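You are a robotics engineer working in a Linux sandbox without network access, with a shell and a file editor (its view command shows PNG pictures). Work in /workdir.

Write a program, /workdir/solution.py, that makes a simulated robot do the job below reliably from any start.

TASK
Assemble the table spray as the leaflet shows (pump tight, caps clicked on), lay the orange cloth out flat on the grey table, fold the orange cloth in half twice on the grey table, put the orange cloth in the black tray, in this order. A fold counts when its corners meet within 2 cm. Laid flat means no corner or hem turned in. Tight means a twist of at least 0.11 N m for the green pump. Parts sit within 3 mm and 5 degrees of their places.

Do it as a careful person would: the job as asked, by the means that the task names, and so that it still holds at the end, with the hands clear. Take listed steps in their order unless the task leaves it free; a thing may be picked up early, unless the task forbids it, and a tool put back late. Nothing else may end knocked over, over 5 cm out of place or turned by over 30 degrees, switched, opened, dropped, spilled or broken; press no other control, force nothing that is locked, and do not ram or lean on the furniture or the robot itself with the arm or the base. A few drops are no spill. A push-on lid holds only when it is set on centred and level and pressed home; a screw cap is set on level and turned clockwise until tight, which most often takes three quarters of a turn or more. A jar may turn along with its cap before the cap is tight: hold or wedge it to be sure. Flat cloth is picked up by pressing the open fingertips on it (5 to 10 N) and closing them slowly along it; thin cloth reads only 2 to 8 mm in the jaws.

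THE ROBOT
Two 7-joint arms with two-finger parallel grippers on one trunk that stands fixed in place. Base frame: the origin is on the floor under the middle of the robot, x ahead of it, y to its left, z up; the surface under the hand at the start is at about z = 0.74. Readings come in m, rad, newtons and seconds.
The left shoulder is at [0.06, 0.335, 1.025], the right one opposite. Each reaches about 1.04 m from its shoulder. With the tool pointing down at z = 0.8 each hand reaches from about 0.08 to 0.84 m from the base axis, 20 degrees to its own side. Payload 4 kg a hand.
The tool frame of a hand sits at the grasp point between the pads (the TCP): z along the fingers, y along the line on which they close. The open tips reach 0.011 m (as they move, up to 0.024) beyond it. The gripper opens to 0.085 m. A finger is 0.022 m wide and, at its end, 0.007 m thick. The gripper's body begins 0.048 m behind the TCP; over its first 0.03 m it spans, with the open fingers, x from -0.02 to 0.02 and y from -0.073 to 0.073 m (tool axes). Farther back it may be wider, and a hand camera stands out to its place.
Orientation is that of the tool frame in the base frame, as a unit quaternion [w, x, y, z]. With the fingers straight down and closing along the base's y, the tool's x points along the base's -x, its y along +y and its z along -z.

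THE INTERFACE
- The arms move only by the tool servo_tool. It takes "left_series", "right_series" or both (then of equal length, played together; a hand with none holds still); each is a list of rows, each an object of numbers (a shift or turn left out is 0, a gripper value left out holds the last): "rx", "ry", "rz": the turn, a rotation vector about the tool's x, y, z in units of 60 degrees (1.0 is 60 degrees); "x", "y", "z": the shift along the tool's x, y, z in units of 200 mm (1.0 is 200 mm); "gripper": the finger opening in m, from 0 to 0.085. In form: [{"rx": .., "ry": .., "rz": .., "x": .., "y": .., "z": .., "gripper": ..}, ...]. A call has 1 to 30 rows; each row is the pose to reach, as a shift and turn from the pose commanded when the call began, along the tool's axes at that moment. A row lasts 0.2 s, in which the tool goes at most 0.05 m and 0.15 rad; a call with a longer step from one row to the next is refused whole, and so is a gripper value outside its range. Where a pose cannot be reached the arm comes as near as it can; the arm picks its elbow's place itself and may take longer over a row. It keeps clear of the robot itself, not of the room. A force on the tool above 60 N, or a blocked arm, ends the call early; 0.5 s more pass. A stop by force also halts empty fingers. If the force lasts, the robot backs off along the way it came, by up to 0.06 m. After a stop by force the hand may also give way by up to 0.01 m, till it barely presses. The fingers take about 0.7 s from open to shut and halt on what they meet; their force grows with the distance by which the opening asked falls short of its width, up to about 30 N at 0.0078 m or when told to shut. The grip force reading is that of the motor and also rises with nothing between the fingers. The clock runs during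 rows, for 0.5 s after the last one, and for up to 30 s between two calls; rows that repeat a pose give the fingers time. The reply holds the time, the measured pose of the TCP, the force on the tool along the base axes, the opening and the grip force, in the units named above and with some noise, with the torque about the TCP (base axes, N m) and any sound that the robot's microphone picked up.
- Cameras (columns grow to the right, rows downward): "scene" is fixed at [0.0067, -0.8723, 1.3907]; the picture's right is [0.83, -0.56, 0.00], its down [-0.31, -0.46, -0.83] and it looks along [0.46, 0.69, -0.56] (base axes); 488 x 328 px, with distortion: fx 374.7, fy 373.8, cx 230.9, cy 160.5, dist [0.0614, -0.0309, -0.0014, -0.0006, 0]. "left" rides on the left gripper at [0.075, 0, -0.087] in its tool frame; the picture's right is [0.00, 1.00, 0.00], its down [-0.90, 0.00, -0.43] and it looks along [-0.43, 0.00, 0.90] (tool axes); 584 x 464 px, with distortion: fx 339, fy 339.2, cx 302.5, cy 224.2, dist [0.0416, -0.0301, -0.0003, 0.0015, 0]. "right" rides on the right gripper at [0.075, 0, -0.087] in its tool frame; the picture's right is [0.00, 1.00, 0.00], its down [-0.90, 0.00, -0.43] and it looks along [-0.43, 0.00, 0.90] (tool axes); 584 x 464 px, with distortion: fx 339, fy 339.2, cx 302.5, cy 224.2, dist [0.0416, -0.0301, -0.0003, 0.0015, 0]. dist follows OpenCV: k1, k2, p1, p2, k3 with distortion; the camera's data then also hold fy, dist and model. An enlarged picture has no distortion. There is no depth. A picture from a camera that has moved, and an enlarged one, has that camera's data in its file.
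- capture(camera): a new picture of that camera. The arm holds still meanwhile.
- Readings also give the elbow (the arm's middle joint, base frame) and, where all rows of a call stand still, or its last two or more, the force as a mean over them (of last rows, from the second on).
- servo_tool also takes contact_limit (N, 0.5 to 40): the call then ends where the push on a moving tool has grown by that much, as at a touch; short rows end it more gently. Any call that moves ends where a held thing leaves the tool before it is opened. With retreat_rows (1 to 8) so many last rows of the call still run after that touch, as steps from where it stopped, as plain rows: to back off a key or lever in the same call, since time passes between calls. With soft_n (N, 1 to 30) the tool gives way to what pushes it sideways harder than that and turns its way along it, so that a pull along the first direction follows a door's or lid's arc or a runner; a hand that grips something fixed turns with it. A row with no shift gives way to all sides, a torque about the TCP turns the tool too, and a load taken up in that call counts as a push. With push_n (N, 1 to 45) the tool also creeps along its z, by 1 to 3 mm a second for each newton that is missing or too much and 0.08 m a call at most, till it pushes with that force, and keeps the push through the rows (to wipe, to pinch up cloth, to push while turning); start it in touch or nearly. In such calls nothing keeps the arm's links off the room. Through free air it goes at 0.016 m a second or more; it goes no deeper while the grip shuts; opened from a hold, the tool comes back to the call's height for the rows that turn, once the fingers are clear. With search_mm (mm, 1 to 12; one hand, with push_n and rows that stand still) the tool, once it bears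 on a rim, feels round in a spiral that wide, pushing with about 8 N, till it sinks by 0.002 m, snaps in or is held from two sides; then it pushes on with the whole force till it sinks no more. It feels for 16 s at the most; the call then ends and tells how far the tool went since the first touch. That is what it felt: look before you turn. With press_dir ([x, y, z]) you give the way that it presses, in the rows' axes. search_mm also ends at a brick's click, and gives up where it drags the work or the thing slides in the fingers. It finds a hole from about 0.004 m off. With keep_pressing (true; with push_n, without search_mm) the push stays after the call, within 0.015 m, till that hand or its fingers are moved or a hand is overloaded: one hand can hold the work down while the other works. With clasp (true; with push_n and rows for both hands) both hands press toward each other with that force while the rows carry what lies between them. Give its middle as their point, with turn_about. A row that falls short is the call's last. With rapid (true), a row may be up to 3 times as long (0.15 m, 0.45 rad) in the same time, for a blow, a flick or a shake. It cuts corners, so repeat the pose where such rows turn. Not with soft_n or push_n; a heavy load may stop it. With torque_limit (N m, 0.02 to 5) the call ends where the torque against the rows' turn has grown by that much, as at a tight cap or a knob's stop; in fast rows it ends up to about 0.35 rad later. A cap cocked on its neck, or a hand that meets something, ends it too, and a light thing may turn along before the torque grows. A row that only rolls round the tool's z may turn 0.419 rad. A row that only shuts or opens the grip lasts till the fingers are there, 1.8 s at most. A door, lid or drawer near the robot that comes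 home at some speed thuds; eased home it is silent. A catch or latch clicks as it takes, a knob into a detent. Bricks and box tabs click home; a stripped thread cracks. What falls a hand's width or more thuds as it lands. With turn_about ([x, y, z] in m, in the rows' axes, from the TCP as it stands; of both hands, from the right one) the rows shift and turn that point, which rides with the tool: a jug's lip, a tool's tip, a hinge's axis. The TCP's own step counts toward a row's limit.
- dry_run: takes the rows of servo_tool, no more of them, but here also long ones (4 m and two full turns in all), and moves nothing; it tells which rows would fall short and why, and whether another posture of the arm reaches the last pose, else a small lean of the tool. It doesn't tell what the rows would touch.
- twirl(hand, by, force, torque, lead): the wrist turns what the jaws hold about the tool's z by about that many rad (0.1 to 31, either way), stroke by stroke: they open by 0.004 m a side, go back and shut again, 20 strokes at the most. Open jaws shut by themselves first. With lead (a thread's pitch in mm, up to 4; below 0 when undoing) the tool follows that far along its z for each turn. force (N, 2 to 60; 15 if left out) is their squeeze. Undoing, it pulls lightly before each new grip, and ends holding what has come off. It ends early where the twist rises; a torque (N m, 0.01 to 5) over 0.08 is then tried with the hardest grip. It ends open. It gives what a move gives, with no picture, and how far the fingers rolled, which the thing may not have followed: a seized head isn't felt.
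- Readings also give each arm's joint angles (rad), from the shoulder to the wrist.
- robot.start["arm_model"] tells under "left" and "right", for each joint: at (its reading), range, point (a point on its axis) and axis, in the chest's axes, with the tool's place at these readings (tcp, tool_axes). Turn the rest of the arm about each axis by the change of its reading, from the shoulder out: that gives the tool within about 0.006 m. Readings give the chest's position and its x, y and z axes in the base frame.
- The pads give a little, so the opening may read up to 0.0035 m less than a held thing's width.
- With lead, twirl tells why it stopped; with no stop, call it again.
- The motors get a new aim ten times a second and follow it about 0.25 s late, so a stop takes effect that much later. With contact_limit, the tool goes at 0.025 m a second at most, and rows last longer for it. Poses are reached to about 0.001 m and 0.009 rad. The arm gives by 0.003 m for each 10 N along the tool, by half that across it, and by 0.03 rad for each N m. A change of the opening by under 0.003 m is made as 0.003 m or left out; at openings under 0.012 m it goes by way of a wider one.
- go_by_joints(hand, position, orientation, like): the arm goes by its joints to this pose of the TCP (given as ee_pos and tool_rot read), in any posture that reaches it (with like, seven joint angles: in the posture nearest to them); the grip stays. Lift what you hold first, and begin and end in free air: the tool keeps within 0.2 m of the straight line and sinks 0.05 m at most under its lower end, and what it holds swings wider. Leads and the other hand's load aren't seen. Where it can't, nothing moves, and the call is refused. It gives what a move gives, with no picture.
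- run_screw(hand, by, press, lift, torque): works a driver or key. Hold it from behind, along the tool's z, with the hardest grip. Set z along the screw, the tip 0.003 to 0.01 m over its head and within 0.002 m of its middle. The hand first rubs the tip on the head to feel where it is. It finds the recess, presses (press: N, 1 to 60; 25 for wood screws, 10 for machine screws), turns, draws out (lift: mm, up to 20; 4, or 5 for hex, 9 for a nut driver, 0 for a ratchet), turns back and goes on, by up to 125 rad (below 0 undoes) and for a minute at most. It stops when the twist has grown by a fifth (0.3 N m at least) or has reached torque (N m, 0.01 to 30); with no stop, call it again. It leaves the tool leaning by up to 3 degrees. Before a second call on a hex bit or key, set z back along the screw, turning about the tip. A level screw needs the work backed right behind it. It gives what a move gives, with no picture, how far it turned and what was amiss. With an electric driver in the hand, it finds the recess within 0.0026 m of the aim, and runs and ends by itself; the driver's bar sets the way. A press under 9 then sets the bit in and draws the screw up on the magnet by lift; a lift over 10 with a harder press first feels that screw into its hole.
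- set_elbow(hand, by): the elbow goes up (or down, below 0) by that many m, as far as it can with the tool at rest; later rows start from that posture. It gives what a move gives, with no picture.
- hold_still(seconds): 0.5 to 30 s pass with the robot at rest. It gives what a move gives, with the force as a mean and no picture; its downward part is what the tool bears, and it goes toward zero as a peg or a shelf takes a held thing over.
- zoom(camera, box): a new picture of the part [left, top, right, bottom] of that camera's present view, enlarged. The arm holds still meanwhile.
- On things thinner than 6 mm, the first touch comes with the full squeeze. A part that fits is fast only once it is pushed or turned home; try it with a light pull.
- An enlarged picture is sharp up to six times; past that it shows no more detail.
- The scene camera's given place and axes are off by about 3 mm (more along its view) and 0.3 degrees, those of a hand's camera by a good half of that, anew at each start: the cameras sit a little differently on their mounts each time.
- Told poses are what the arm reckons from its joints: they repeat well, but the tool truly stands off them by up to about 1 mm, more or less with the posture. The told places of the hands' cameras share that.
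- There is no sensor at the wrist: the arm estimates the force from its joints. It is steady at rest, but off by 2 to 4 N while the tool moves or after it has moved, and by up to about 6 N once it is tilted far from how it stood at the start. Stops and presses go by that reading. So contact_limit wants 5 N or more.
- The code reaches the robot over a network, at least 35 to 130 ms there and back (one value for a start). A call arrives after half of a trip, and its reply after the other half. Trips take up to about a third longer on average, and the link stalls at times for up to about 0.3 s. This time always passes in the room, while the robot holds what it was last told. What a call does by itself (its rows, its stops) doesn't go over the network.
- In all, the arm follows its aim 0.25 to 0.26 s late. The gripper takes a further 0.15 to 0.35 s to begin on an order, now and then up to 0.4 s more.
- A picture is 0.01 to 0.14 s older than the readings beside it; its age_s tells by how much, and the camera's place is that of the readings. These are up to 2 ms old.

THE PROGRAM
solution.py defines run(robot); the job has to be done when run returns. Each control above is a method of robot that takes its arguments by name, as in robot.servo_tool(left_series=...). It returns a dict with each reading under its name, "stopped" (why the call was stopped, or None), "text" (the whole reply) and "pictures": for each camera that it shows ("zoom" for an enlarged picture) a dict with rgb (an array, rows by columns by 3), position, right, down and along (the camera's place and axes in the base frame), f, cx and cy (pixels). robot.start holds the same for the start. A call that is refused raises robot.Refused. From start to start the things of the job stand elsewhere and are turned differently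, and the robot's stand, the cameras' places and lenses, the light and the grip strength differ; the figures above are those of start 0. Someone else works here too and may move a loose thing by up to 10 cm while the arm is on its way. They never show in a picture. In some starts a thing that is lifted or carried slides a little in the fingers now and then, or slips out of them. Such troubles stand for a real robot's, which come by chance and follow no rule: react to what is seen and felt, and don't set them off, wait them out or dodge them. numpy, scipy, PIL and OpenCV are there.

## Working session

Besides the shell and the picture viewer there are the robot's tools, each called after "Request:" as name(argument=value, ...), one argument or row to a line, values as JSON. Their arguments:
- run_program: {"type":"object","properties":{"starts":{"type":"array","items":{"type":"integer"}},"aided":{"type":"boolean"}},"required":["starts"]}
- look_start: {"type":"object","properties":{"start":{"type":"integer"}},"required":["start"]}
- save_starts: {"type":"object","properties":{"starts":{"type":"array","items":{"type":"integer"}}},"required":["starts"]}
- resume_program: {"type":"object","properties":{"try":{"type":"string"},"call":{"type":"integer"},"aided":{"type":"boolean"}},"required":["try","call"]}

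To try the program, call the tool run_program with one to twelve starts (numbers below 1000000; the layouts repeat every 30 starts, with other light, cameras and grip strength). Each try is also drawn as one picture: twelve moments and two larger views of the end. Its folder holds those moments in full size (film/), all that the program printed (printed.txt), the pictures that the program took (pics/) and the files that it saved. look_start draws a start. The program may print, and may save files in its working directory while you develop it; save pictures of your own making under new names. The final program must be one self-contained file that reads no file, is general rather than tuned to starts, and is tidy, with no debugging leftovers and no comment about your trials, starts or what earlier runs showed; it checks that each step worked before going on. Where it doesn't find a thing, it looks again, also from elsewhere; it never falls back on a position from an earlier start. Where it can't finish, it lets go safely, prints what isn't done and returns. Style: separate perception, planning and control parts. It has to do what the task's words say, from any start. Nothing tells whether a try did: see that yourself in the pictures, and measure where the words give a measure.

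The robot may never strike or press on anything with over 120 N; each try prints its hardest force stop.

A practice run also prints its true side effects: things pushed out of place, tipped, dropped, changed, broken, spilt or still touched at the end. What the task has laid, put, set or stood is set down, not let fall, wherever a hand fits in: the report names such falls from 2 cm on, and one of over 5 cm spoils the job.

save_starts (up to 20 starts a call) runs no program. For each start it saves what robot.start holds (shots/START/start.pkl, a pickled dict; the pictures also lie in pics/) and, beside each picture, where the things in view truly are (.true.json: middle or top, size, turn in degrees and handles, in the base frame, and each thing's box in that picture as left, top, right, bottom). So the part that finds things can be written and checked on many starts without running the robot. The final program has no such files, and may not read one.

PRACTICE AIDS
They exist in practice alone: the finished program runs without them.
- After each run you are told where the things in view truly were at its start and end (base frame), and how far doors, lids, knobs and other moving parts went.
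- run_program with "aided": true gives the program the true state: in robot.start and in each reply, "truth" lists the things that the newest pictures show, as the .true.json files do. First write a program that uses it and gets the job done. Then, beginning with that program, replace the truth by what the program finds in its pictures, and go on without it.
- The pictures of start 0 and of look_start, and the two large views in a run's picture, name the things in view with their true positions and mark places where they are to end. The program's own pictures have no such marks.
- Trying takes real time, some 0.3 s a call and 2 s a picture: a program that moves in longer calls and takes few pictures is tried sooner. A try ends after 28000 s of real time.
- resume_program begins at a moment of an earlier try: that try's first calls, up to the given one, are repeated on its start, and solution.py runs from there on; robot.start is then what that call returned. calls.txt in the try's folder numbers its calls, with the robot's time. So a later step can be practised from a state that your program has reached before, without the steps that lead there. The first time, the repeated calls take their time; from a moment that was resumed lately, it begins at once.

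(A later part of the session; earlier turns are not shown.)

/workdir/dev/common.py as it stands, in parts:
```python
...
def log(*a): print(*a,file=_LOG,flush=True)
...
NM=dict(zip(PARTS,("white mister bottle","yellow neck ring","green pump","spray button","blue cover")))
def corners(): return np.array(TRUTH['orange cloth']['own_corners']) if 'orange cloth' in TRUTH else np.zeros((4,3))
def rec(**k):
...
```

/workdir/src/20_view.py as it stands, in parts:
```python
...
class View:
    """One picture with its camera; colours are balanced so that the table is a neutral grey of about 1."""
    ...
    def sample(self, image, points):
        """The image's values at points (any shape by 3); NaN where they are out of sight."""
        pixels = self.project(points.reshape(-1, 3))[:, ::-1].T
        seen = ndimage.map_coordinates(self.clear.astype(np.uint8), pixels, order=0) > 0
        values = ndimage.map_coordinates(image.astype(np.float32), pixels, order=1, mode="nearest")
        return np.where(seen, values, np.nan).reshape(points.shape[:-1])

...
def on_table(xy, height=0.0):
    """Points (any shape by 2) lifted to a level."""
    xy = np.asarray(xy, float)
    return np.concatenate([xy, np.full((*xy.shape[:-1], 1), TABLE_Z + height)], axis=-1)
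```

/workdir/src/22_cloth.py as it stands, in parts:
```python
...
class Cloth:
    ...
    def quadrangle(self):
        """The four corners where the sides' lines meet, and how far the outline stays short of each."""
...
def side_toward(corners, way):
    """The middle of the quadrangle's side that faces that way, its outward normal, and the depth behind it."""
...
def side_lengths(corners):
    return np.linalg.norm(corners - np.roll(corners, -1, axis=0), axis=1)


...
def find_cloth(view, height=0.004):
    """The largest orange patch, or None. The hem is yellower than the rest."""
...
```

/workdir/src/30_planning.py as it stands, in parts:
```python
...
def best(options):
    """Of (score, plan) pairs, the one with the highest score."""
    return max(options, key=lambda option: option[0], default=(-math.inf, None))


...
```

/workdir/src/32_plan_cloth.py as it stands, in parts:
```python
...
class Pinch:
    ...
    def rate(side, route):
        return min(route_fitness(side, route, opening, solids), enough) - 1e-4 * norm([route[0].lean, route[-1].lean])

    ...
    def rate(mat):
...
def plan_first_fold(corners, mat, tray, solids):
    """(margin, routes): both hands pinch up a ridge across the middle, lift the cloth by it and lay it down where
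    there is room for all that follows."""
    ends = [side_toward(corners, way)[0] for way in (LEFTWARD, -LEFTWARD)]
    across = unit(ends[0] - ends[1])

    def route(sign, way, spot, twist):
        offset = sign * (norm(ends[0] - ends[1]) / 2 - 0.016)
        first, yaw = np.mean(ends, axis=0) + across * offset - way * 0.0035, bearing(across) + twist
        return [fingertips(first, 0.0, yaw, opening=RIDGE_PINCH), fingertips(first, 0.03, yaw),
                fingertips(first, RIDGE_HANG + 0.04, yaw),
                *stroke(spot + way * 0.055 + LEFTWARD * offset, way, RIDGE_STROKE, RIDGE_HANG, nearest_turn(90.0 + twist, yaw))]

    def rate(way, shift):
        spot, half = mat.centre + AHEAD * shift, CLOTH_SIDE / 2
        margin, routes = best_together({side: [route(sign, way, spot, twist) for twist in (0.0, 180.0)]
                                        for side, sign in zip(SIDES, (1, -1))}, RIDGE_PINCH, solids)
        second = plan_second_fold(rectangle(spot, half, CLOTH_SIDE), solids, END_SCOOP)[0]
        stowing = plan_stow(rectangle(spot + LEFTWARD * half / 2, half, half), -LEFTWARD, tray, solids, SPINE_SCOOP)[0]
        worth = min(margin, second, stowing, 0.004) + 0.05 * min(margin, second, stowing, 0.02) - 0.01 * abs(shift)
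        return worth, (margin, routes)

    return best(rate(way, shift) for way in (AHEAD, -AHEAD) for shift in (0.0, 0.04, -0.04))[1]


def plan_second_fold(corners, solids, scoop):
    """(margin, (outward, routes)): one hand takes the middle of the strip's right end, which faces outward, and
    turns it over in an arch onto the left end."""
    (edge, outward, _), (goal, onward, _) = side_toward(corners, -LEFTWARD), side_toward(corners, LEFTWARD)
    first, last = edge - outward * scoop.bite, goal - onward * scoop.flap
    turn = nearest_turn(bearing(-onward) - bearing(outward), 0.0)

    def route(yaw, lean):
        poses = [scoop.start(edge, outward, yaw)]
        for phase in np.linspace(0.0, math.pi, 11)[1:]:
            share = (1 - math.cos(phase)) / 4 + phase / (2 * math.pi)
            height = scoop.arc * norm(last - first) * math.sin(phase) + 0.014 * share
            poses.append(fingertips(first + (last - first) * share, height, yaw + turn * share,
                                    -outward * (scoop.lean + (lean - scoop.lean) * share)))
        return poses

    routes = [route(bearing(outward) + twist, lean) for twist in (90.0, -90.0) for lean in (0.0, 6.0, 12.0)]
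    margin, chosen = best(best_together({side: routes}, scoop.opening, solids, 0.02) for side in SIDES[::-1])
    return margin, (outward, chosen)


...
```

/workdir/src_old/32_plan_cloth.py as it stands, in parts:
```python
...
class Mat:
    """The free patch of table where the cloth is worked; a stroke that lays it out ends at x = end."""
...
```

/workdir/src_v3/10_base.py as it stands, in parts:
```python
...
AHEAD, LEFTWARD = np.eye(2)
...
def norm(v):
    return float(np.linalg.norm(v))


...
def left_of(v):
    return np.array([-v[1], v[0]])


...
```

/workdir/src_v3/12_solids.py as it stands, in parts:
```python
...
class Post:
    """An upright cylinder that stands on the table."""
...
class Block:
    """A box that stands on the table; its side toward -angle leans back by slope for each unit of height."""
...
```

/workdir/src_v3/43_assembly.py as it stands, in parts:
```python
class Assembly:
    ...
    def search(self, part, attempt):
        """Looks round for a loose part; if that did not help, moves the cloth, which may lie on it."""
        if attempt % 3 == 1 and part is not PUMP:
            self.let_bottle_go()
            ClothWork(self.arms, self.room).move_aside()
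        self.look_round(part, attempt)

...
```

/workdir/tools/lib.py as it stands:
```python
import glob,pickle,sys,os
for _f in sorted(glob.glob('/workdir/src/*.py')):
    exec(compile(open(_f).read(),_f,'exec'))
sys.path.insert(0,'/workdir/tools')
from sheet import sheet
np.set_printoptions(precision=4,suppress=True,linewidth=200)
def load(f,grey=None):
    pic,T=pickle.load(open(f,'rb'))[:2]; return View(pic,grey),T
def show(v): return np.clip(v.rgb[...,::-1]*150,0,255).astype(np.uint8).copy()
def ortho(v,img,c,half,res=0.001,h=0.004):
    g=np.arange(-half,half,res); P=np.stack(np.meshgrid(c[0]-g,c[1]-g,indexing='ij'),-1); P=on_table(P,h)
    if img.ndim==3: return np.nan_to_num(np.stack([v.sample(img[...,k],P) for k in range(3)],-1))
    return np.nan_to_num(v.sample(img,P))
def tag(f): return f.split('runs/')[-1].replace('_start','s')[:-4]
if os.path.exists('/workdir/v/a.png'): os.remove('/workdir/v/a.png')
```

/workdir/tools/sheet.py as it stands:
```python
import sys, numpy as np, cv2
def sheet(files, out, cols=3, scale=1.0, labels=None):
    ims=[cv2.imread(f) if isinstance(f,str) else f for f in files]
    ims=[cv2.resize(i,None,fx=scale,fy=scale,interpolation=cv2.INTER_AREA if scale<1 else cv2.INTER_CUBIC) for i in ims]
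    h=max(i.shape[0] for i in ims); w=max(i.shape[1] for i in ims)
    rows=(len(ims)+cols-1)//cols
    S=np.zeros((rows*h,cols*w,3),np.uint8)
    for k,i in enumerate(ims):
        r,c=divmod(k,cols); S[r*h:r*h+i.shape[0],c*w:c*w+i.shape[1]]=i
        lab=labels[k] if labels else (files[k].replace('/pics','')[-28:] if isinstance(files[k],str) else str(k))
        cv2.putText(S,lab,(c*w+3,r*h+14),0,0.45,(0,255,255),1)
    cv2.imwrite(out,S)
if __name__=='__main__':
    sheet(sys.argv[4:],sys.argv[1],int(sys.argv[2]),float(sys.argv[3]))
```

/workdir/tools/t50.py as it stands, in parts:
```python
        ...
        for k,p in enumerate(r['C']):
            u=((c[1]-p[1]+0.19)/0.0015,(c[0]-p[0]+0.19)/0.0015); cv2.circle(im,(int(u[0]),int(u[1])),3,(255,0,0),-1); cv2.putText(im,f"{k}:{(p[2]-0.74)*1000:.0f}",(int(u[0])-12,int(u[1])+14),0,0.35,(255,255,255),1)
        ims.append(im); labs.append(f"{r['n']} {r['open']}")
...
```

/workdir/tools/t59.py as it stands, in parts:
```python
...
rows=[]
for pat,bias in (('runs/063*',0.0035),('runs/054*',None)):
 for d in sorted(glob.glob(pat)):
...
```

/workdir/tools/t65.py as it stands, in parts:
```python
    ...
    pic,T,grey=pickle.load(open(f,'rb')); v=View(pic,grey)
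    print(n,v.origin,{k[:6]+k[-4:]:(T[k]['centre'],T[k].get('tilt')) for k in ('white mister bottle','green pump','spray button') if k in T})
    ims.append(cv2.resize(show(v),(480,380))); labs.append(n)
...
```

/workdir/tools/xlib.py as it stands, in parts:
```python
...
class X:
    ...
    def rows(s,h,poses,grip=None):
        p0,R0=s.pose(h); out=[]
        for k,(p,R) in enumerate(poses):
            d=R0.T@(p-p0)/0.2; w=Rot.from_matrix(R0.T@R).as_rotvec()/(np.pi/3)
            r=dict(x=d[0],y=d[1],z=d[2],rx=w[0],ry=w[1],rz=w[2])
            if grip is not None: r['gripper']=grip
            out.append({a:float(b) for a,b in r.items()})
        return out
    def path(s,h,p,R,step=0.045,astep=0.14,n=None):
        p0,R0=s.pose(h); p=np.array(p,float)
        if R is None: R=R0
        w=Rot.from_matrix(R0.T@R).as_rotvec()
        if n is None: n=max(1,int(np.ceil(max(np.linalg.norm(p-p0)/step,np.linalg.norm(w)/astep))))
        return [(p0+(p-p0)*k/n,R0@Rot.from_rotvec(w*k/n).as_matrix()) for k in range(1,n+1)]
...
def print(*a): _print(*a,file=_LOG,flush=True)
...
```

View /workdir/v/a.png

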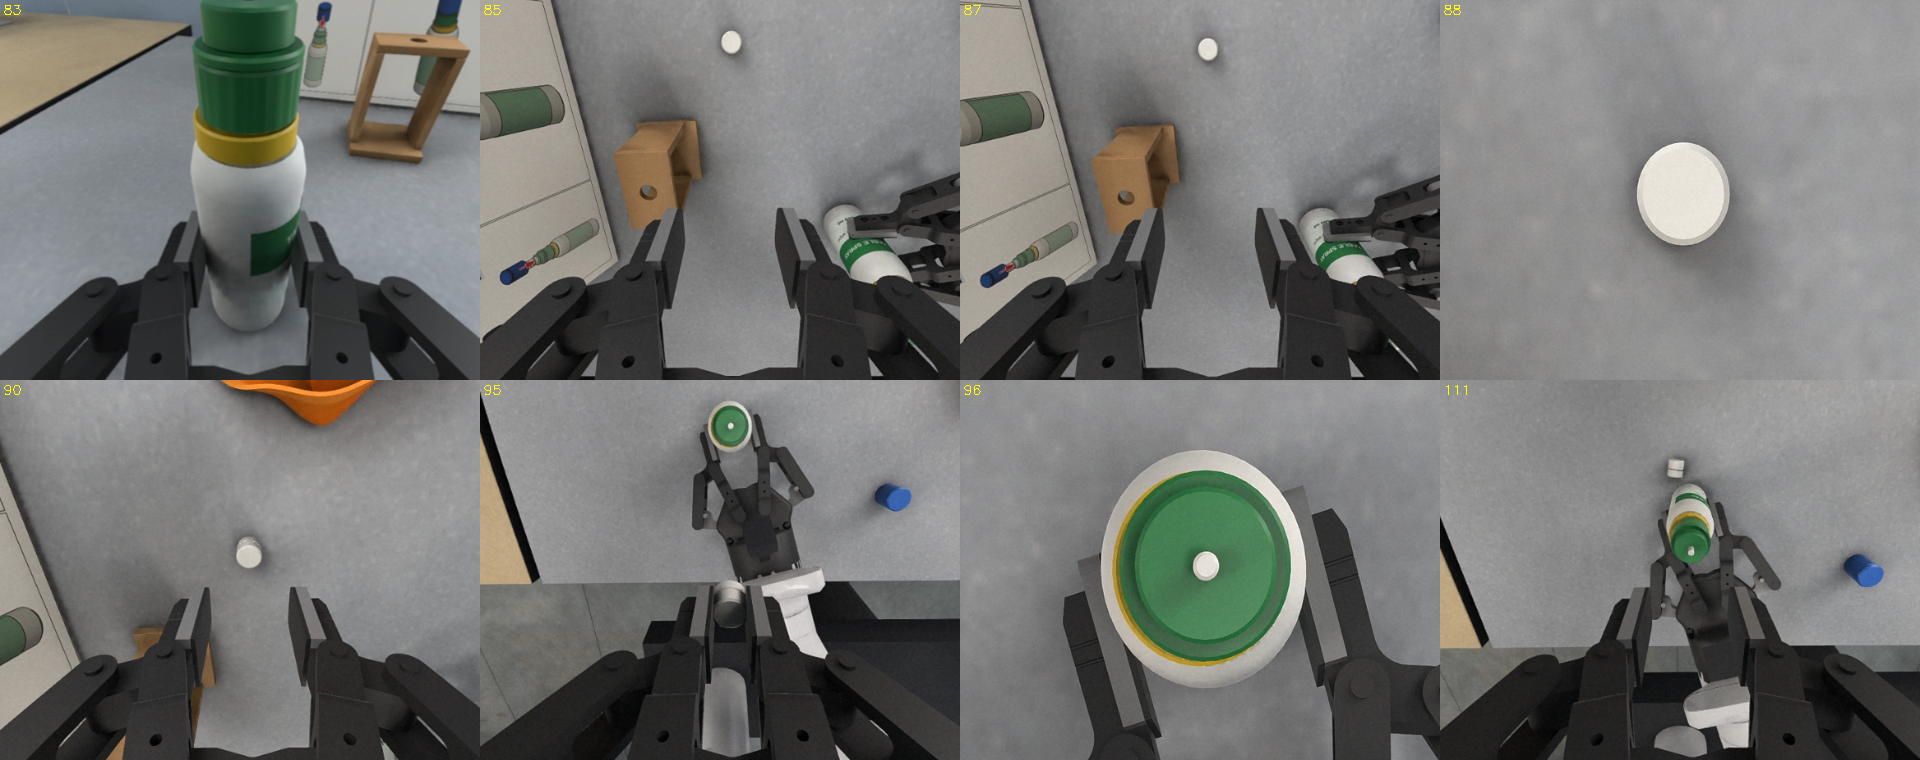

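```bash
cd /workdir; cat > tools/t66.py <<'E'
import glob,re,collections
for part in ('spray button','blue cover','green pump','yellow ring'):
  C=collections.Counter(); rows=[]
  for f in sorted(glob.glob('runs/0[3-6]*/log.txt')):
    L=open(f).read().splitlines()
    for i,l in enumerate(L):
        if l.startswith('HOOK bears '+part+' True'):
            m=re.search(r'rel \[(-?\d+), (-?\d+)\] off (-?\d+) tilt (\d+)',l)
            if not m: continue
            seq=[]
            for k in L[i+1:i+14]:
                if k.startswith('HOOK gap'): seq.append('=> '+k.split(part)[1][:45]); break
                if 'push_n' in k:
                    p=re.search(r"'push_n': (\d+)",k).group(1); s=re.search(r"'search_mm': (\d+)",k); w=re.search(r"first touch': (\[[^]]*\])",k)
                    seq.append(p+('s'+s.group(1) if s else '')+('*' if 'heard' in k else '')+(w.group(1).replace(' ','') if w else ''))
            r=round((int(m.group(1))**2+int(m.group(2))**2)**.5,1); first=(len(seq)==2 if part[0] in 'sb' else len(seq)==1)
            C[r,first]+=1
            if not first and part[0] in 'sb': rows.append((f[5:-8],m.groups(),seq))
  print(part,sorted(C.items()))
  for r in rows: print('  ',*r)
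E
python3 tools/t66.py; python3 - <<'E'
import json
print(json.dumps([t for t in json.load(open('/workdir/shots/0/pics/000_scene.true.json'))['things'] if 'button' in t['name'] or 'pump' in t['name']])[:900]) if isinstance(json.load(open('/workdir/shots/0/pics/000_scene.true.json')),dict) else print([t for t in json.load(open('/workdir/shots/0/pics/000_scene.true.json')) if 'button' in t['name']])
E
```

```text
spray button [((0.0, True), 13), ((1.0, True), 15), ((1.4, True), 3), ((2.0, True), 1), ((2.2, True), 1), ((3.2, False), 1), ((3.6, False), 1)]
   054_start120 ('1', '-3', '7', '0') ['14', '22', '=>  None rel [6, 54] off -141 tilt 0 | bottle ti']
   066_start151 ('3', '2', '7', '1') ['14', '22', '22s3[0.0009,-0.0029,0.0006]', '22s6[0.0058,-0.0024,-0.0075]', '=>  None rel [37, 15] off -144 tilt 90 | bottle ']
blue cover [((0.0, True), 13), ((1.0, True), 16), ((1.4, True), 1), ((2.0, True), 1), ((2.2, True), 1)]
green pump [((0.0, True), 23), ((1.0, False), 3), ((1.0, True), 5), ((1.4, False), 2), ((2.0, False), 1)]
yellow ring [((0.0, True), 7), ((1.0, False), 3), ((1.0, True), 12), ((1.4, False), 2), ((1.4, True), 8), ((2.2, False), 1), ((2.8, False), 1)]
[{"name": "green pump", "centre": [0.382, 0.122, 0.809], "size": [0.029, 0.029, 0.118], "yaw": -86.0, "tilt": 0, "foot_top_z": [0.75, 0.868], "box": [147, 114, 157, 126]}, {"name": "spray button", "centre": [0.574, 0.002, 0.748], "size": [0.016, 0.016, 0.017], "yaw": -99.0, "tilt": 0, "foot_top_z": [0.74, 0.757], "box": [223, 143, 228, 150]}, {"name": "pump stand", "centre": [0.382, 0.122, 0.786], "size": [0.06, 0.056, 0.092], "yaw": -86.0, "tilt": 0, "foot_top_z": [0.74, 0.832], "box": [142, 121, 167, 155]}]
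```

```bash
cd /workdir; grep -H 'HOOK bears.*False' runs/0[2-6]*/log.txt | cut -c1-150; echo; grep -l 'HOOK bears blue cover True' runs/0[2-6]*/log.txt | wc -l; grep -H "thud" runs/0[3-6]*/log.txt | sed 's/J\[[^]]*\]//' | cut -c1-170 | head -20; grep -H 'HOOK bears' runs/0[3-6]*/log.txt | grep -v 'tilt [012] |' | cut -c1-150
```

```text
runs/066_start153/log.txt:HOOK bears blue cover False rel [119, 205] off 135 tilt 0 | bottle tilt 0
runs/066_start153/log.txt:HOOK bears blue cover False rel [68, 142] off 134 tilt 15 | bottle tilt 0

32
runs/034_start113/log.txt:  [172] 409.5 servo  L [0.4011, 0.3194, 1.0319] y169 l[-0.  1.] e[0, -2, 0]  F[0.3, 0.9, 1.0] o0.0 g36 r 6 (left hand): the held thing left the 
runs/054_start128/log.txt:  [423] 1136.8 servo  L [0.6804, -0.1305, 0.811] y189 l[15.  2.]  F[-2.1, -0.7, -0.7] o0.04 g0 R [0.4147, -0.156, 1.0202] y183 l[15.  1.] J[0.5,
runs/066_start153/log.txt:  [244] 550.4 servo  L [0.4494, 0.2514, 1.0304] y101 l[-0. -2.]  F[0.7, 1.9, 2.1] o0.0488 g0  {'heard': 'thud'}
runs/066_start153/log.txt:  [311] 693.1 servo  L [0.45, 0.2617, 0.997] y210 l[9. 4.]  F[-3.8, 9.6, 8.8] o0.0493 g2  {'heard': 'thud'}
runs/034_start115/log.txt:HOOK bears green pump rel [-1, 1] off 15 tilt 3 | bottle tilt 0
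runs/054_start134/log.txt:HOOK bears yellow ring True rel [2, -2] off 21 tilt 7 | bottle tilt 0
runs/066_start153/log.txt:HOOK bears blue cover False rel [68, 142] off 134 tilt 15 | bottle tilt 0
```

```bash
cd /workdir; for s in 169 160 170; do echo == $s; grep -v '^  \[' runs/066_start$s/log.txt | grep -v -E 'HOOK|TOOK|HELD|ROOM|MAT|STATION|UNWOUND|PLAN' | cut -c1-170 | awk '/STAGE f1/{p=1} p' | head -22; done
```

```text
== 169
STAGE f1 463.4
PINCH True [8, 9]
SEEN f1 t 504.6 sides [146, 298, 148, 299] gaps [2, 1, 2, 0] area 0.0437 hem 0.59 90 True | true 0.51 err1 12 err2 298 tray [-10, 322]
F1 True true 12
STAGE f2 504.6
PINCH True [7]
SEEN f2 t 528.7 sides [147, 160, 152, 146] gaps [0, 11, 2, 2] area 0.0227 hem 0.53 158 True | true 0.27 err1 15 err2 18 tray [-9, 405]
STACK f2 short [18, 1] hid [23, 0]  est 23 true 18 3d 21 [[15,1],[16,3],[5,13],[19,3]] z [1,5,15,15]
COVERED [16, 9] 18
NEATENED f2 24 18
ROUND 0.0145 False 528.7
STAGE undo 528.7
PINCH True [3]
STAGE lay 560.3
SEEN lay t 564.3 sides [319, 98, 275, 69] gaps [10, 14, 3, 10] area 0.0308 hem 0.42 661 True | true 0.36 err1 207 err2 238 tray [-42, 313]
PINCH True [3, 6]
SEEN lay t 610.2 sides [254, 241, 196, 194] gaps [0, 20, 0, 0] area 0.0559 hem 0.49 0 True | true 0.64 err1 211 err2 348 tray [18, 397]
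PINCH True [7, 6]
SEEN lay t 657.5 sides [152, 272, 246, 337] gaps [6, 1, 3, 33] area 0.0535 hem 0.58 391 True | true 0.62 err1 200 err2 379 tray [11, 368]
PINCH True [4, 3]
SEEN lay t 704.2 sides [293, 296, 295, 291] gaps [1, 3, 2, 2] area 0.0859 hem 1.00 0 True | true 1.0 err1 296 err2 420 tray [-3, 371]
STAGE f1 704.2
== 160
STAGE f1 487.7
PINCH True [4, 7]
SEEN f1 t 528.8 sides [145, 295, 143, 293] gaps [0, 1, 3, 1] area 0.0428 hem 0.67 0 True | true 0.5 err1 7 err2 300 tray [-111, 377]
F1 True true 7
STAGE f2 528.8
PINCH True [4]
SEEN f2 t 564.1 sides [144, 153, 149, 136] gaps [0, 3, 6, 2] area 0.0219 hem 0.52 306 True | true 0.26 err1 18 err2 24 tray [-113, 460]
STACK f2 short [18, 13] hid [8, 0] ROUGH est 22 true 24 3d 26 [[5,6],[8,-1],[-3,5],[16,20]] z [2,3,13,17]
COVERED [9, 1] 9
PINCH True [5]
SEEN f2 t 606.9 sides [141, 149, 145, 148] gaps [9, 0, 3, 1] area 0.0217 hem 0.51 174 True | true 0.26 err1 12 err2 16 tray [-114, 465]
STACK f2 short [17, 0] hid [0, 0]  est 17 true 16 3d 19 [[6,2],[8,-5],[-2,0],[12,7]] z [2,3,12,17]
PINCH True [5]
SEEN f2 t 649.3 sides [144, 146, 148, 146] gaps [7, 2, 4, 2] area 0.0215 hem 0.52 141 True | true 0.26 err1 12 err2 16 tray [-115, 466]
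STACK f2 short [11, 7] hid [0, 0]  est 13 true 16 3d 20 [[6,4],[9,-2],[-2,4],[6,13]] z [2,3,11,15]
PINCH True [5]
SEEN f2 t 691.7 sides [141, 149, 146, 147] gaps [7, 0, 2, 2] area 0.0218 hem 0.53 175 True | true 0.26 err1 13 err2 20 tray [-115, 468]
STACK f2 short [21, 0] hid [1, 0]  est 21 true 20 3d 20 [[6,1],[9,-6],[-2,1],[16,8]] z [2,3,12,16]
PINCH True [5]
SEEN f2 t 736.6 sides [143, 147, 147, 149] gaps [10, 1, 3, 2] area 0.0216 hem 0.53 182 True | true 0.26 err1 13 err2 20 tray [-115, 468]
STACK f2 short [19, 3] hid [0, 0]  est 19 true 20 3d 22 [[6,3],[7,-4],[-2,3],[13,14]] z [2,3,12,15]
NEATENED f2 19 20
== 170
STAGE f1 572.0
PINCH True [6, 6]
SEEN f1 t 616.4 sides [149, 303, 146, 302] gaps [1, 3, 5, 1] area 0.0441 hem 0.68 0 True | true 0.49 err1 51 err2 297 tray [74, 288]
F1 True true 51
STAGE f2 616.4
PINCH True [6]
SEEN f2 t 654.1 sides [153, 148, 149, 148] gaps [3, 4, 4, 2] area 0.0218 hem 0.54 134 True | true 0.26 err1 26 err2 29 tray [71, 363]
STACK f2 short [10, 2] hid [0, 7]  est 12 true 29 3d 39 [[-1,31],[-1,5],[1,4],[11,4]] z [1,5,7,27]
COVERED [0, 6] 6
PINCH True [3]
SEEN f2 t 690.6 sides [153, 145, 149, 150] gaps [4, 5, 3, 2] area 0.0218 hem 0.54 147 True | true 0.26 err1 26 err2 32 tray [70, 366]
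STACK f2 short [12, 2] hid [0, 8]  est 15 true 32 3d 34 [[-1,32],[-2,6],[0,4],[10,2]] z [1,4,5,12]
PINCH False [30]
SEEN f2 t 729.1 sides [152, 143, 150, 150] gaps [4, 5, 4, 3] area 0.0214 hem 0.51 120 True | true 0.25 err1 26 err2 31 tray [68, 366]
STACK f2 short [11, 2] hid [0, 6]  est 13 true 31 3d 33 [[-2,32],[-1,3],[-3,6],[9,3]] z [1,4,4,13]
PINCH True [4]
SEEN f2 t 769.7 sides [153, 142, 151, 149] gaps [2, 4, 3, 3] area 0.0214 hem 0.52 73 True | true 0.25 err1 25 err2 28 tray [67, 371]
STACK f2 short [5, 3] hid [0, 8]  est 10 true 28 3d 32 [[-1,32],[-2,7],[-1,4],[3,4]] z [1,4,5,16]
NEATENED f2 10 28
STAGE st 769.7
PINCH True [6]
SEEN st t 807.7 sides [159, 153, 136, 148] gaps [0, 11, 6, 3] area 0.0220 hem 0.50 162 True | true 0.26 err1 25 err2 35 tray [-2, -2]
```

```bash
cd /workdir; cat > tools/t67.py <<'E'
exec(open('/workdir/tools/lib.py').read())
import json
rows=[]
for d in sorted(glob.glob('runs/05[4-9]*')+glob.glob('runs/06*')):
    if not os.path.exists(d+'/data.jsonl'): continue
    R=[json.loads(l) for l in open(d+'/data.jsonl')]
    for i,r in enumerate(R):
        if r['tag']=='seenf1':
            prev=[x for x in R[:i] if x['tag'].startswith('seen')]
            if not prev or prev[-1]['area']<0.08: continue
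            p=prev[-1]; C=np.array(r['C']); C0=np.array(p['C'])
            e=min(max(norm((C[0]-C[1])[:2]),norm((C[2]-C[3])[:2])),max(norm((C[0]-C[3])[:2]),norm((C[1]-C[2])[:2])))
            q=np.array(r['quad']); s=np.sort(side_lengths(q))
            halved=0.135<s[0] and s[1]<0.154 and 0.283<s[2] and s[3]<0.309 and r['seams']<150
            jaws=[x for x in R[:i] if x['tag']=='pinched'][-1]['jaws']
            ins=[min(norm(c[:2]-k) for k in q) for c in C]
            rows.append((d[5:],p['n'],r['n'],halved,round(e*1000),np.round(np.array(ins)*1000).astype(int).tolist(),np.round((C[:,2]-.74)*1000).astype(int).tolist(),np.round(np.array(jaws)*1000).tolist(),np.round(np.array(p['gaps'])*1000).tolist(),np.round((C0[:,2]-.74)*1000).astype(int).tolist(),np.round(np.array(r['gaps'])*1000).tolist()))
print(len(rows),sum(r[3] for r in rows),np.percentile([r[4] for r in rows if r[3]],[50,75,90,95]))
for r in rows:
    if r[3] and r[4]>15: print(*r)
pickle.dump(rows,open('/tmp/f1rows.pkl','wb'))
E
python3 tools/t67.py
```

```text
81 69 [ 8.  12.  15.2 16. ]
063_start152 443 457 True 16 [4, 1, 4, 16] [6, 1, 1, 12] [8.0, 9.0] [3.0, 2.0, 2.0, 1.0] [2, 6, 12, 9] [2.0, 1.0, 5.0, 0.0]
063_start158 572 586 True 16 [1, 3, 3, 15] [1, 3, 14, 1] [6.0, 8.0] [1.0, 0.0, 3.0, 1.0] [11, 1, 9, 6] [2.0, 0.0, 3.0, 1.0]
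063_start161 333 346 True 16 [5, 9, 12, 16] [1, 3, 13, 1] [4.0, 3.0] [0.0, 1.0, 2.0, 3.0] [14, 9, 1, 1] [0.0, 8.0, 5.0, 2.0]
066_start160 380 393 True 39 [4, 45, 6, 6] [1, 1, 27, 2] [5.0, 3.0] [2.0, 3.0, 0.0, 0.0] [11, 10, 10, 1] [1.0, 5.0, 0.0, 1.0]
066_start169 302 316 True 16 [7, 12, 11, 12] [2, 1, 1, 2] [5.0, 8.0] [1.0, 3.0, 2.0, 2.0] [1, 1, 4, 1] [0.0, 12.0, 7.0, 1.0]
066_start169 437 452 True 30 [4, 6, 29, 29] [1, 12, 1, 1] [6.0, 3.0] [1.0, 0.0, 3.0, 0.0] [3, 14, 11, 8] [0.0, 2.0, 7.0, 4.0]
066_start170 251 264 True 51 [25, 52, 5, 5] [1, 1, 3, 6] [6.0, 6.0] [0.0, 2.0, 0.0, 2.0] [8, 6, 9, 5] [1.0, 3.0, 5.0, 1.0]
```

```bash
cd /workdir; cat > tools/t68.py <<'E'
exec(open('/workdir/tools/lib.py').read())
ims=[];labs=[]
for a in sys.argv[1:]:
    d,n=a.split(':'); f=glob.glob(f"runs/{d}/{int(n):03d}_*.pkl")[0]; pic,T,grey=pickle.load(open(f,'rb')); v=View(pic,grey)
    cl=find_cloth(v); c=cl.centre; res=0.0007; half=0.17
    o=ortho(v,v.rgb,c,half,res); im=np.clip(o[...,::-1]*150,0,255).astype(np.uint8).copy()
    for k,p in enumerate(T['orange cloth']['own_corners']):
        u=((c[1]-p[1]+half)/res,(c[0]-p[0]+half)/res); cv2.circle(im,(int(u[0]),int(u[1])),2,(255,0,0),-1); cv2.putText(im,f"{k}:{(p[2]-0.74)*1000:.0f}",(int(u[0])-12,int(u[1])+16),0,0.4,(255,255,255),1)
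    ims.append(im); labs.append(a)
sheet(ims,'/workdir/v/a.png',4,1.0,labs)
E
python3 tools/t68.py 066_start160:380 066_start160:393 066_start169:437 066_start169:452 066_start170:251 066_start170:264 066_start169:302 066_start169:316
```

```text
(no output)
```

View /workdir/v/a.png

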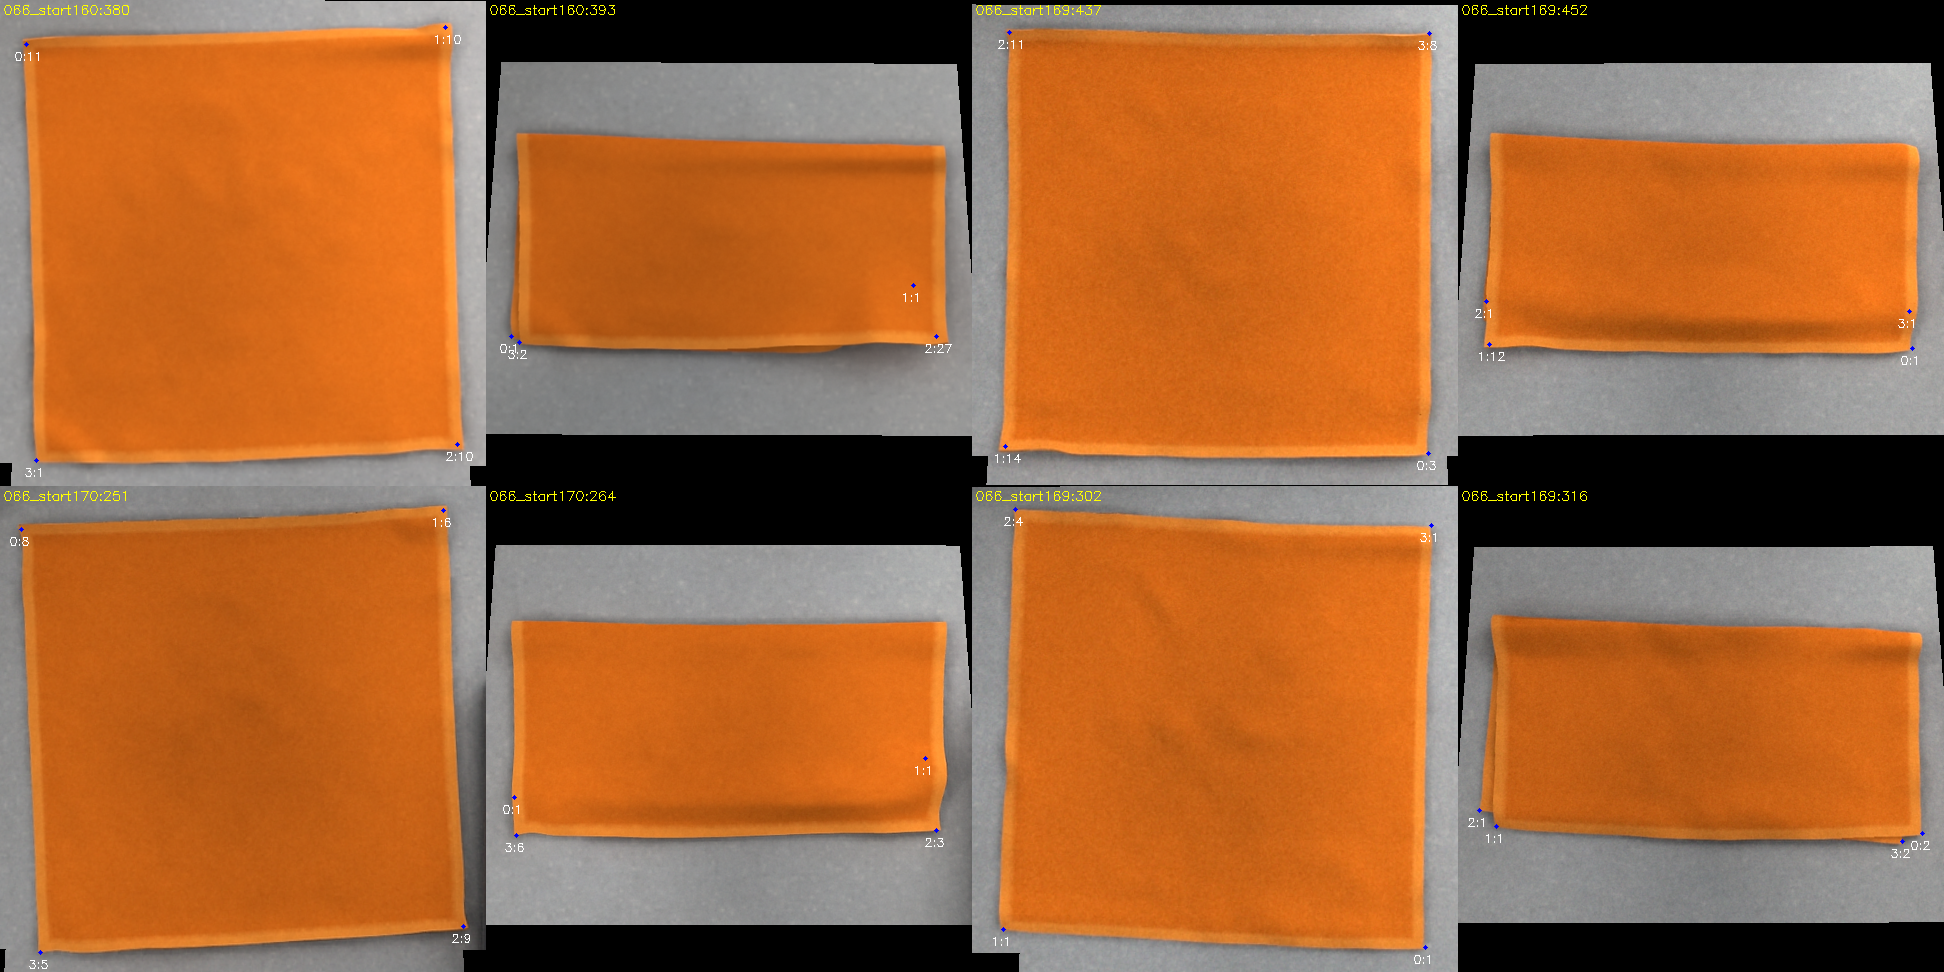

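```bash
cd /workdir; cat > tools/t69.py <<'E'
exec(open('/workdir/tools/lib.py').read())
import json
rows=[]
for d in sorted(glob.glob('runs/0[4-6]*')):
    if not os.path.exists(d+'/data.jsonl'): continue
    R=[json.loads(l) for l in open(d+'/data.jsonl')]
    for i,r in enumerate(R):
        if r.get('tag')=='seenf1':
            prev=[x for x in R[:i] if x['tag'].startswith('seen')]
            if not prev or prev[-1]['area']<0.08 or r['area']>0.06: continue
            p=prev[-1]; C=np.array(r['C']); C0=np.array(p['C']); q=np.array(r['quad']); s=np.sort(side_lengths(q))
            way=1 if C[:,0].mean()<q[:,0].mean() else -1
            lead=np.argsort(-way*C0[:,0]); 
            lo,up=lead[:2],lead[2:]; lo=lo[np.argsort(C0[lo,1])]; up=up[np.argsort(C0[up,1])]
            dx=way*(C[lo,0]-C[up,0]); dy=C[lo,1]-C[up,1]
            halved=0.135<s[0] and s[1]<0.154 and 0.283<s[2] and s[3]<0.309 and r['seams']<150
            calls=[x for x in R[:i] if x['tag']=='call' and x['n']>p['n']]
            z=[round((h[2]-.74)*1000) for h in calls[-4]['hands'].values()] if len(calls)>4 else None
            jaws=[x for x in R[:i] if x['tag']=='pinched'][-1]['jaws']
            rows.append((d[5:].replace('_start','s'),p['n'],r['n'],way,int(halved),np.round(dx*1000).astype(int).tolist(),np.round(dy*1000).astype(int).tolist(),'z0',np.round((C0[lo,2]-.74)*1000).astype(int).tolist(),np.round((C0[up,2]-.74)*1000).astype(int).tolist(),np.round(np.array(jaws)*1000).astype(int).tolist(),np.round(s[:2]*1000).astype(int).tolist()))
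for w in (1,-1):
    Q=[r for r in rows if r[3]==w and r[0]>='054']; print('way',w,len(Q),'halved',sum(r[4] for r in Q),'dx',np.percentile([x for r in Q for x in r[5]],[5,25,50,75,95]),'z lead',np.mean([r[8] for r in Q]),np.mean([r[9] for r in Q]))
    for r in Q:
        if max(map(abs,r[5]))>14 or not r[4]: print('  ',*r)
print(sorted({r[0][:3] for r in rows}),len(rows))
pickle.dump(rows,open('/tmp/f1rows.pkl','wb'))
E
python3 tools/t69.py; diff <(grep -A22 'def plan_first_fold' src_v3/32_plan_cloth.py) <(grep -A22 'def plan_first_fold' src/32_plan_cloth.py); ls tools/t70* 2>/dev/null
```

```text
way 1 80 halved 68 dx [-16.1  -6.    2.    5.   14.6] z lead 6.45 3.64375
   054s127 351 365 1 0 [-7, -10] [-3, 0] z0 [11, 7] [1, 3] [8, 7] [146, 147]
   054s128 379 393 1 0 [-7, -13] [-6, -3] z0 [12, 8] [1, 5] [8, 8] [148, 151]
   054s130 535 548 1 0 [45, 27] [26, 17] z0 [1, 5] [1, 5] [6, 3] [142, 162]
   054s136 235 248 1 0 [-5, -12] [-4, -2] z0 [4, 6] [1, 4] [8, 8] [148, 150]
   054s136 539 553 1 0 [-7, -21] [-1, -2] z0 [1, 9] [1, 11] [7, 8] [148, 148]
   063s152 443 457 1 1 [-16, -1] [1, 4] z0 [12, 6] [9, 2] [8, 9] [148, 149]
   063s157 187 200 1 0 [-8, -20] [-4, -1] z0 [1, 6] [1, 9] [6, 8] [147, 152]
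   063s157 336 349 1 0 [10, -21] [-11, -10] z0 [1, 16] [1, 1] [6, 6] [142, 153]
   063s161 238 255 1 0 [263, -36] [41, -37] z0 [10, 2] [1, 1] [6, 7] [138, 139]
   063s161 333 346 1 1 [3, -15] [-4, -6] z0 [9, 14] [1, 1] [4, 3] [147, 149]
   063s163 489 502 1 0 [-10, -9] [0, 0] z0 [11, 2] [3, 3] [8, 9] [147, 147]
   063s166 318 331 1 0 [-3, -18] [0, -3] z0 [2, 4] [1, 1] [6, 3] [146, 147]
   063s171 339 352 1 0 [-22, -6] [8, 7] z0 [1, 9] [2, 9] [9, 4] [144, 145]
   063s179 585 600 1 0 [-19, -21] [-4, -2] z0 [1, 1] [13, 1] [7, 4] [153, 153]
   066s160 380 393 1 1 [36, 4] [16, 6] z0 [10, 11] [10, 1] [5, 3] [137, 146]
   066s169 437 452 1 1 [26, 30] [2, 2] z0 [8, 11] [3, 14] [6, 3] [147, 147]
   066s170 251 264 1 1 [50, 27] [8, 2] z0 [6, 8] [9, 5] [6, 6] [146, 149]
way -1 1 halved 1 dx [5. 5. 5. 5. 5.] z lead 1.0 1.0
['054', '063', '066'] 81
```

```bash
cd /workdir; cat > tools/t70.py <<'E'
exec(open('/workdir/tools/lib.py').read())
rows=pickle.load(open('/tmp/f1rows.pkl','rb')); out=[]; ims=[]; labs=[]
for r in rows:
    d='runs/'+r[0].replace('s','_start'); f=glob.glob(f"{d}/{r[2]:03d}_*.pkl")
    if not f or r[3]<0: continue
    t=pickle.load(open(f[0],'rb')); v=View(t[0],t[2] if len(t)>2 else None); c=find_cloth(v,0.005); q=c.quadrangle()[0]
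    m,n,depth=side_toward(q,-AHEAD); a=left_of(n)
    U=np.arange(-0.13,0.131,0.002); V=np.arange(0.012,0.14,0.002)
    P=m+U[None,:,None]*a-V[:,None,None]*n
    S=np.log(np.nan_to_num(v.sample(v.rgb[...,0],on_table(P,0.005)),nan=1))
    S=ndimage.gaussian_filter(S,(1,5))
    near=S[:22]; rng=(near.max(0)-near.min(0)); g=np.abs(S[3:25]-S[:22]).max(0)
    fold=S[-22:]; gf=np.abs(fold[3:]-fold[:-3]).max(0)
    out.append((g[65:].mean() if a[1]>0 else g[:65].mean(),g.mean(),np.percentile(g,90),gf.mean(),rng.mean(),r[0],r[2],r[4],r[5]))
    ims.append(np.clip(128+(S-np.median(S))*500,0,255).astype(np.uint8)[::-1,:,None].repeat(3,2)); labs.append(f'{r[5]}')
for o in sorted(out,reverse=True)[:16]: print('%.3f %.3f %.3f fold %.3f rng %.3f'%o[:5],*o[5:])
print([('%.3f %.3f %.3f'%o[:3],o[5]) for o in out if max(o[8])>20])
sheet(ims,'/workdir/v/a.png',10,1.4,labs)
E
python3 tools/t70.py
```

```text
0.186 0.197 0.226 fold 0.036 rng 0.207 063s179 600 0 [-19, -21]
0.151 0.104 0.213 fold 0.075 rng 0.120 054s136 553 0 [-7, -21]
0.126 0.074 0.244 fold 0.080 rng 0.091 063s166 331 0 [-3, -18]
0.115 0.085 0.232 fold 0.059 rng 0.094 063s157 200 0 [-8, -20]
0.103 0.129 0.181 fold 0.038 rng 0.248 066s169 452 1 [26, 30]
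0.064 0.102 0.170 fold 0.021 rng 0.180 066s170 264 1 [50, 27]
0.056 0.042 0.102 fold 0.124 rng 0.051 063s157 349 0 [10, -21]
0.051 0.038 0.062 fold 0.035 rng 0.054 054s136 248 0 [-5, -12]
0.050 0.031 0.065 fold 0.053 rng 0.043 063s161 346 1 [3, -15]
0.047 0.037 0.070 fold 0.095 rng 0.061 054s127 365 0 [-7, -10]
0.046 0.037 0.064 fold 0.088 rng 0.059 054s128 393 0 [-7, -13]
0.042 0.040 0.087 fold 0.189 rng 0.083 063s161 255 0 [263, -36]
0.041 0.032 0.060 fold 0.103 rng 0.044 066s156 430 1 [-5, -11]
0.036 0.033 0.058 fold 0.100 rng 0.051 063s163 502 0 [-10, -9]
0.034 0.026 0.040 fold 0.029 rng 0.042 066s150 237 1 [5, 3]
0.032 0.025 0.044 fold 0.105 rng 0.042 066s156 307 1 [-7, -7]
[('0.016 0.027 0.064', '054s130'), ('0.042 0.040 0.087', '063s161'), ('0.015 0.013 0.022', '066s160'), ('0.103 0.129 0.181', '066s169'), ('0.064 0.102 0.170', '066s170')]
```

View /workdir/v/a.png

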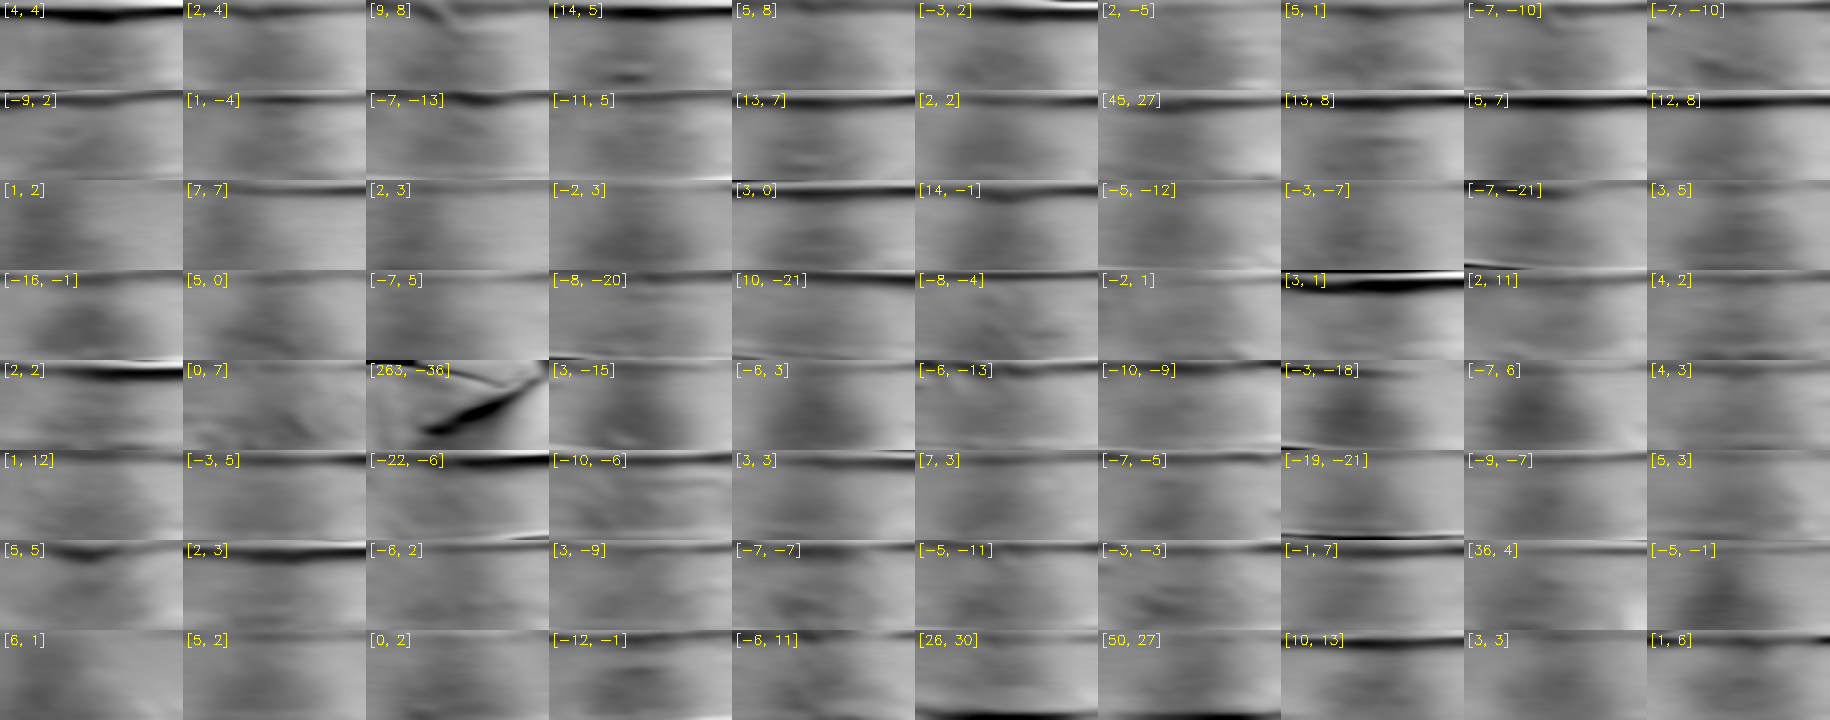

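```bash
cd /workdir; cat > tools/t71.py <<'E'
exec(open('/workdir/tools/lib.py').read())
import re,json,time
from numpy import array
src=open('src/32_plan_cloth.py').read(); i=src.index('def plan_first_fold'); j=src.index('def plan_second_fold')
exec(src[i:j].replace('def plan_first_fold','def pff').replace('return best(rate(way, shift) for way in (AHEAD, -AHEAD) for shift in (0.0, 0.04, -0.04))[1]','return [[rate(way, shift)[1][2] for shift in (0.0, 0.04, -0.04)] for way in (AHEAD, -AHEAD)]').replace('(margin, routes)\n','(margin, routes,(margin,second,stowing))\n'))
seen=set()
for d in sorted(glob.glob('runs/06[36]*')+glob.glob('runs/054*'))[::-1]:
    lay=int(d.split('start')[1])%30
    if lay in seen: continue
    L=open(d+'/log.txt').read(); room=[l for l in L.splitlines() if l.startswith('ROOM')][0]
    B=[eval('Block('+b+')') for b in re.findall(r'Block\((.*?hollow=False)\)',room)]
    mats=re.findall(r'MAT (Mat.*)',L); R=[json.loads(l) for l in open(d+'/data.jsonl')]
    flat=[r for r in R if r['tag']=='seenlay' and r['area']>0.082]
    if not flat: continue
    seen.add(lay); T=pickle.load(open(glob.glob(f"{d}/{flat[0]['n']:03d}_*.pkl")[0],'rb'))[1]
    S=[B[0],replace(B[1],hollow=True),Post(np.array(T['pump stand']['centre'][:2]),0.041,0.092),Post(np.array(T['white mister bottle']['centre'][:2]),0.021,0.165)]
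    r=np.array(pff(np.array(flat[0]['quad']),eval(mats[-1]),B[1],S))*1000
    print(lay,'fwd',r[0].min(1).round().astype(int),'back',r[1].min(1).round().astype(int),r[1][:,0].round().astype(int))
E
python3 tools/t71.py; for s in 170 160 169; do grep -E '^(MAT|SQUINT)' runs/066_start$s/log.txt | cut -c1-80; done
```

```text
20 fwd [-5 -5 -5] back [-5 -5 -5] [19 19 19]
19 fwd [4 4 4] back [  4 -11   4] [ 24 -11  30]
17 fwd [-5 -5  4] back [ -5 -30   4] [  7 -30   8]
15 fwd [4 4 4] back [4 4 4] [30 30 30]
14 fwd [4 4 4] back [4 4 4] [30 12 30]
12 fwd [  4 -12   4] back [ -8 -41   4] [ -8 -41  24]
10 fwd [4 4 4] back [4 4 4] [30 30 30]
6 fwd [ 0  0 -4] back [ 0  0 -4] [0 0 0]
5 fwd [4 4 4] back [4 4 4] [30 30 30]
0 fwd [4 4 4] back [4 4 4] [21 24 25]
29 fwd [-5 -5  0] back [-5 -5  0] [0 0 0]
23 fwd [4 4 4] back [4 4 4] [30 30 12]
21 fwd [ 4  4 -1] back [  4 -26  -1] [  9 -26  30]
18 fwd [4 4 4] back [4 4 4] [30 30 30]
16 fwd [4 4 4] back [4 4 4] [21 21 21]
13 fwd [4 4 4] back [4 4 4] [30 30 30]
11 fwd [4 4 4] back [4 4 4] [30 30 30]
9 fwd [ 2 -5  4] back [ 2 -5  4] [22 21 19]
8 fwd [-2  4  4] back [-11 -45   4] [-11 -45  21]
7 fwd [4 4 0] back [4 4 0] [30 30 30]
4 fwd [4 4 4] back [4 4 4] [30 30 30]
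2 fwd [4 4 4] back [4 4 4] [18 18 18]
1 fwd [4 4 4] back [4 4 4] [30 30 30]
MAT Mat(end=np.float64(0.5980000000000002), y=np.float64(-0.02999999999999975))
MAT Mat(end=np.float64(0.5980000000000002), y=np.float64(-0.02999999999999975))
SQUINT 2 [-1.2 -0.8] [(array([ 0.449, -0.13 ,  1.17 ]), [515, -140]), (array([ 0
SQUINT 2 [-0.5  1. ] [(array([ 0.502, -0.131,  1.202]), [515, -138]), (array([ 0
MAT Mat(end=np.float64(0.5500000000000002), y=np.float64(2.7755575615628914e-16)
MAT Mat(end=np.float64(0.5500000000000002), y=np.float64(2.7755575615628914e-16)
SQUINT 2 [-1.1  0.7] [(array([ 0.434, -0.094,  1.2  ]), [443, -84]), (array([ 0.
SQUINT 2 [-2.5 -2. ] [(array([ 0.437, -0.096,  1.201]), [446, -86]), (array([ 0.
MAT Mat(end=np.float64(0.6480000000000002), y=np.float64(-0.07499999999999979))
MAT Mat(end=np.float64(0.6480000000000002), y=np.float64(-0.07499999999999979))
SQUINT 2 [-1.  -0.4] [(array([ 0.513, -0.113,  1.143]), [583, -91]), (array([ 0.
SQUINT 2 [1.1 2.9] [(array([ 0.56 , -0.117,  1.204]), [579, -89]), (array([ 0.55
```

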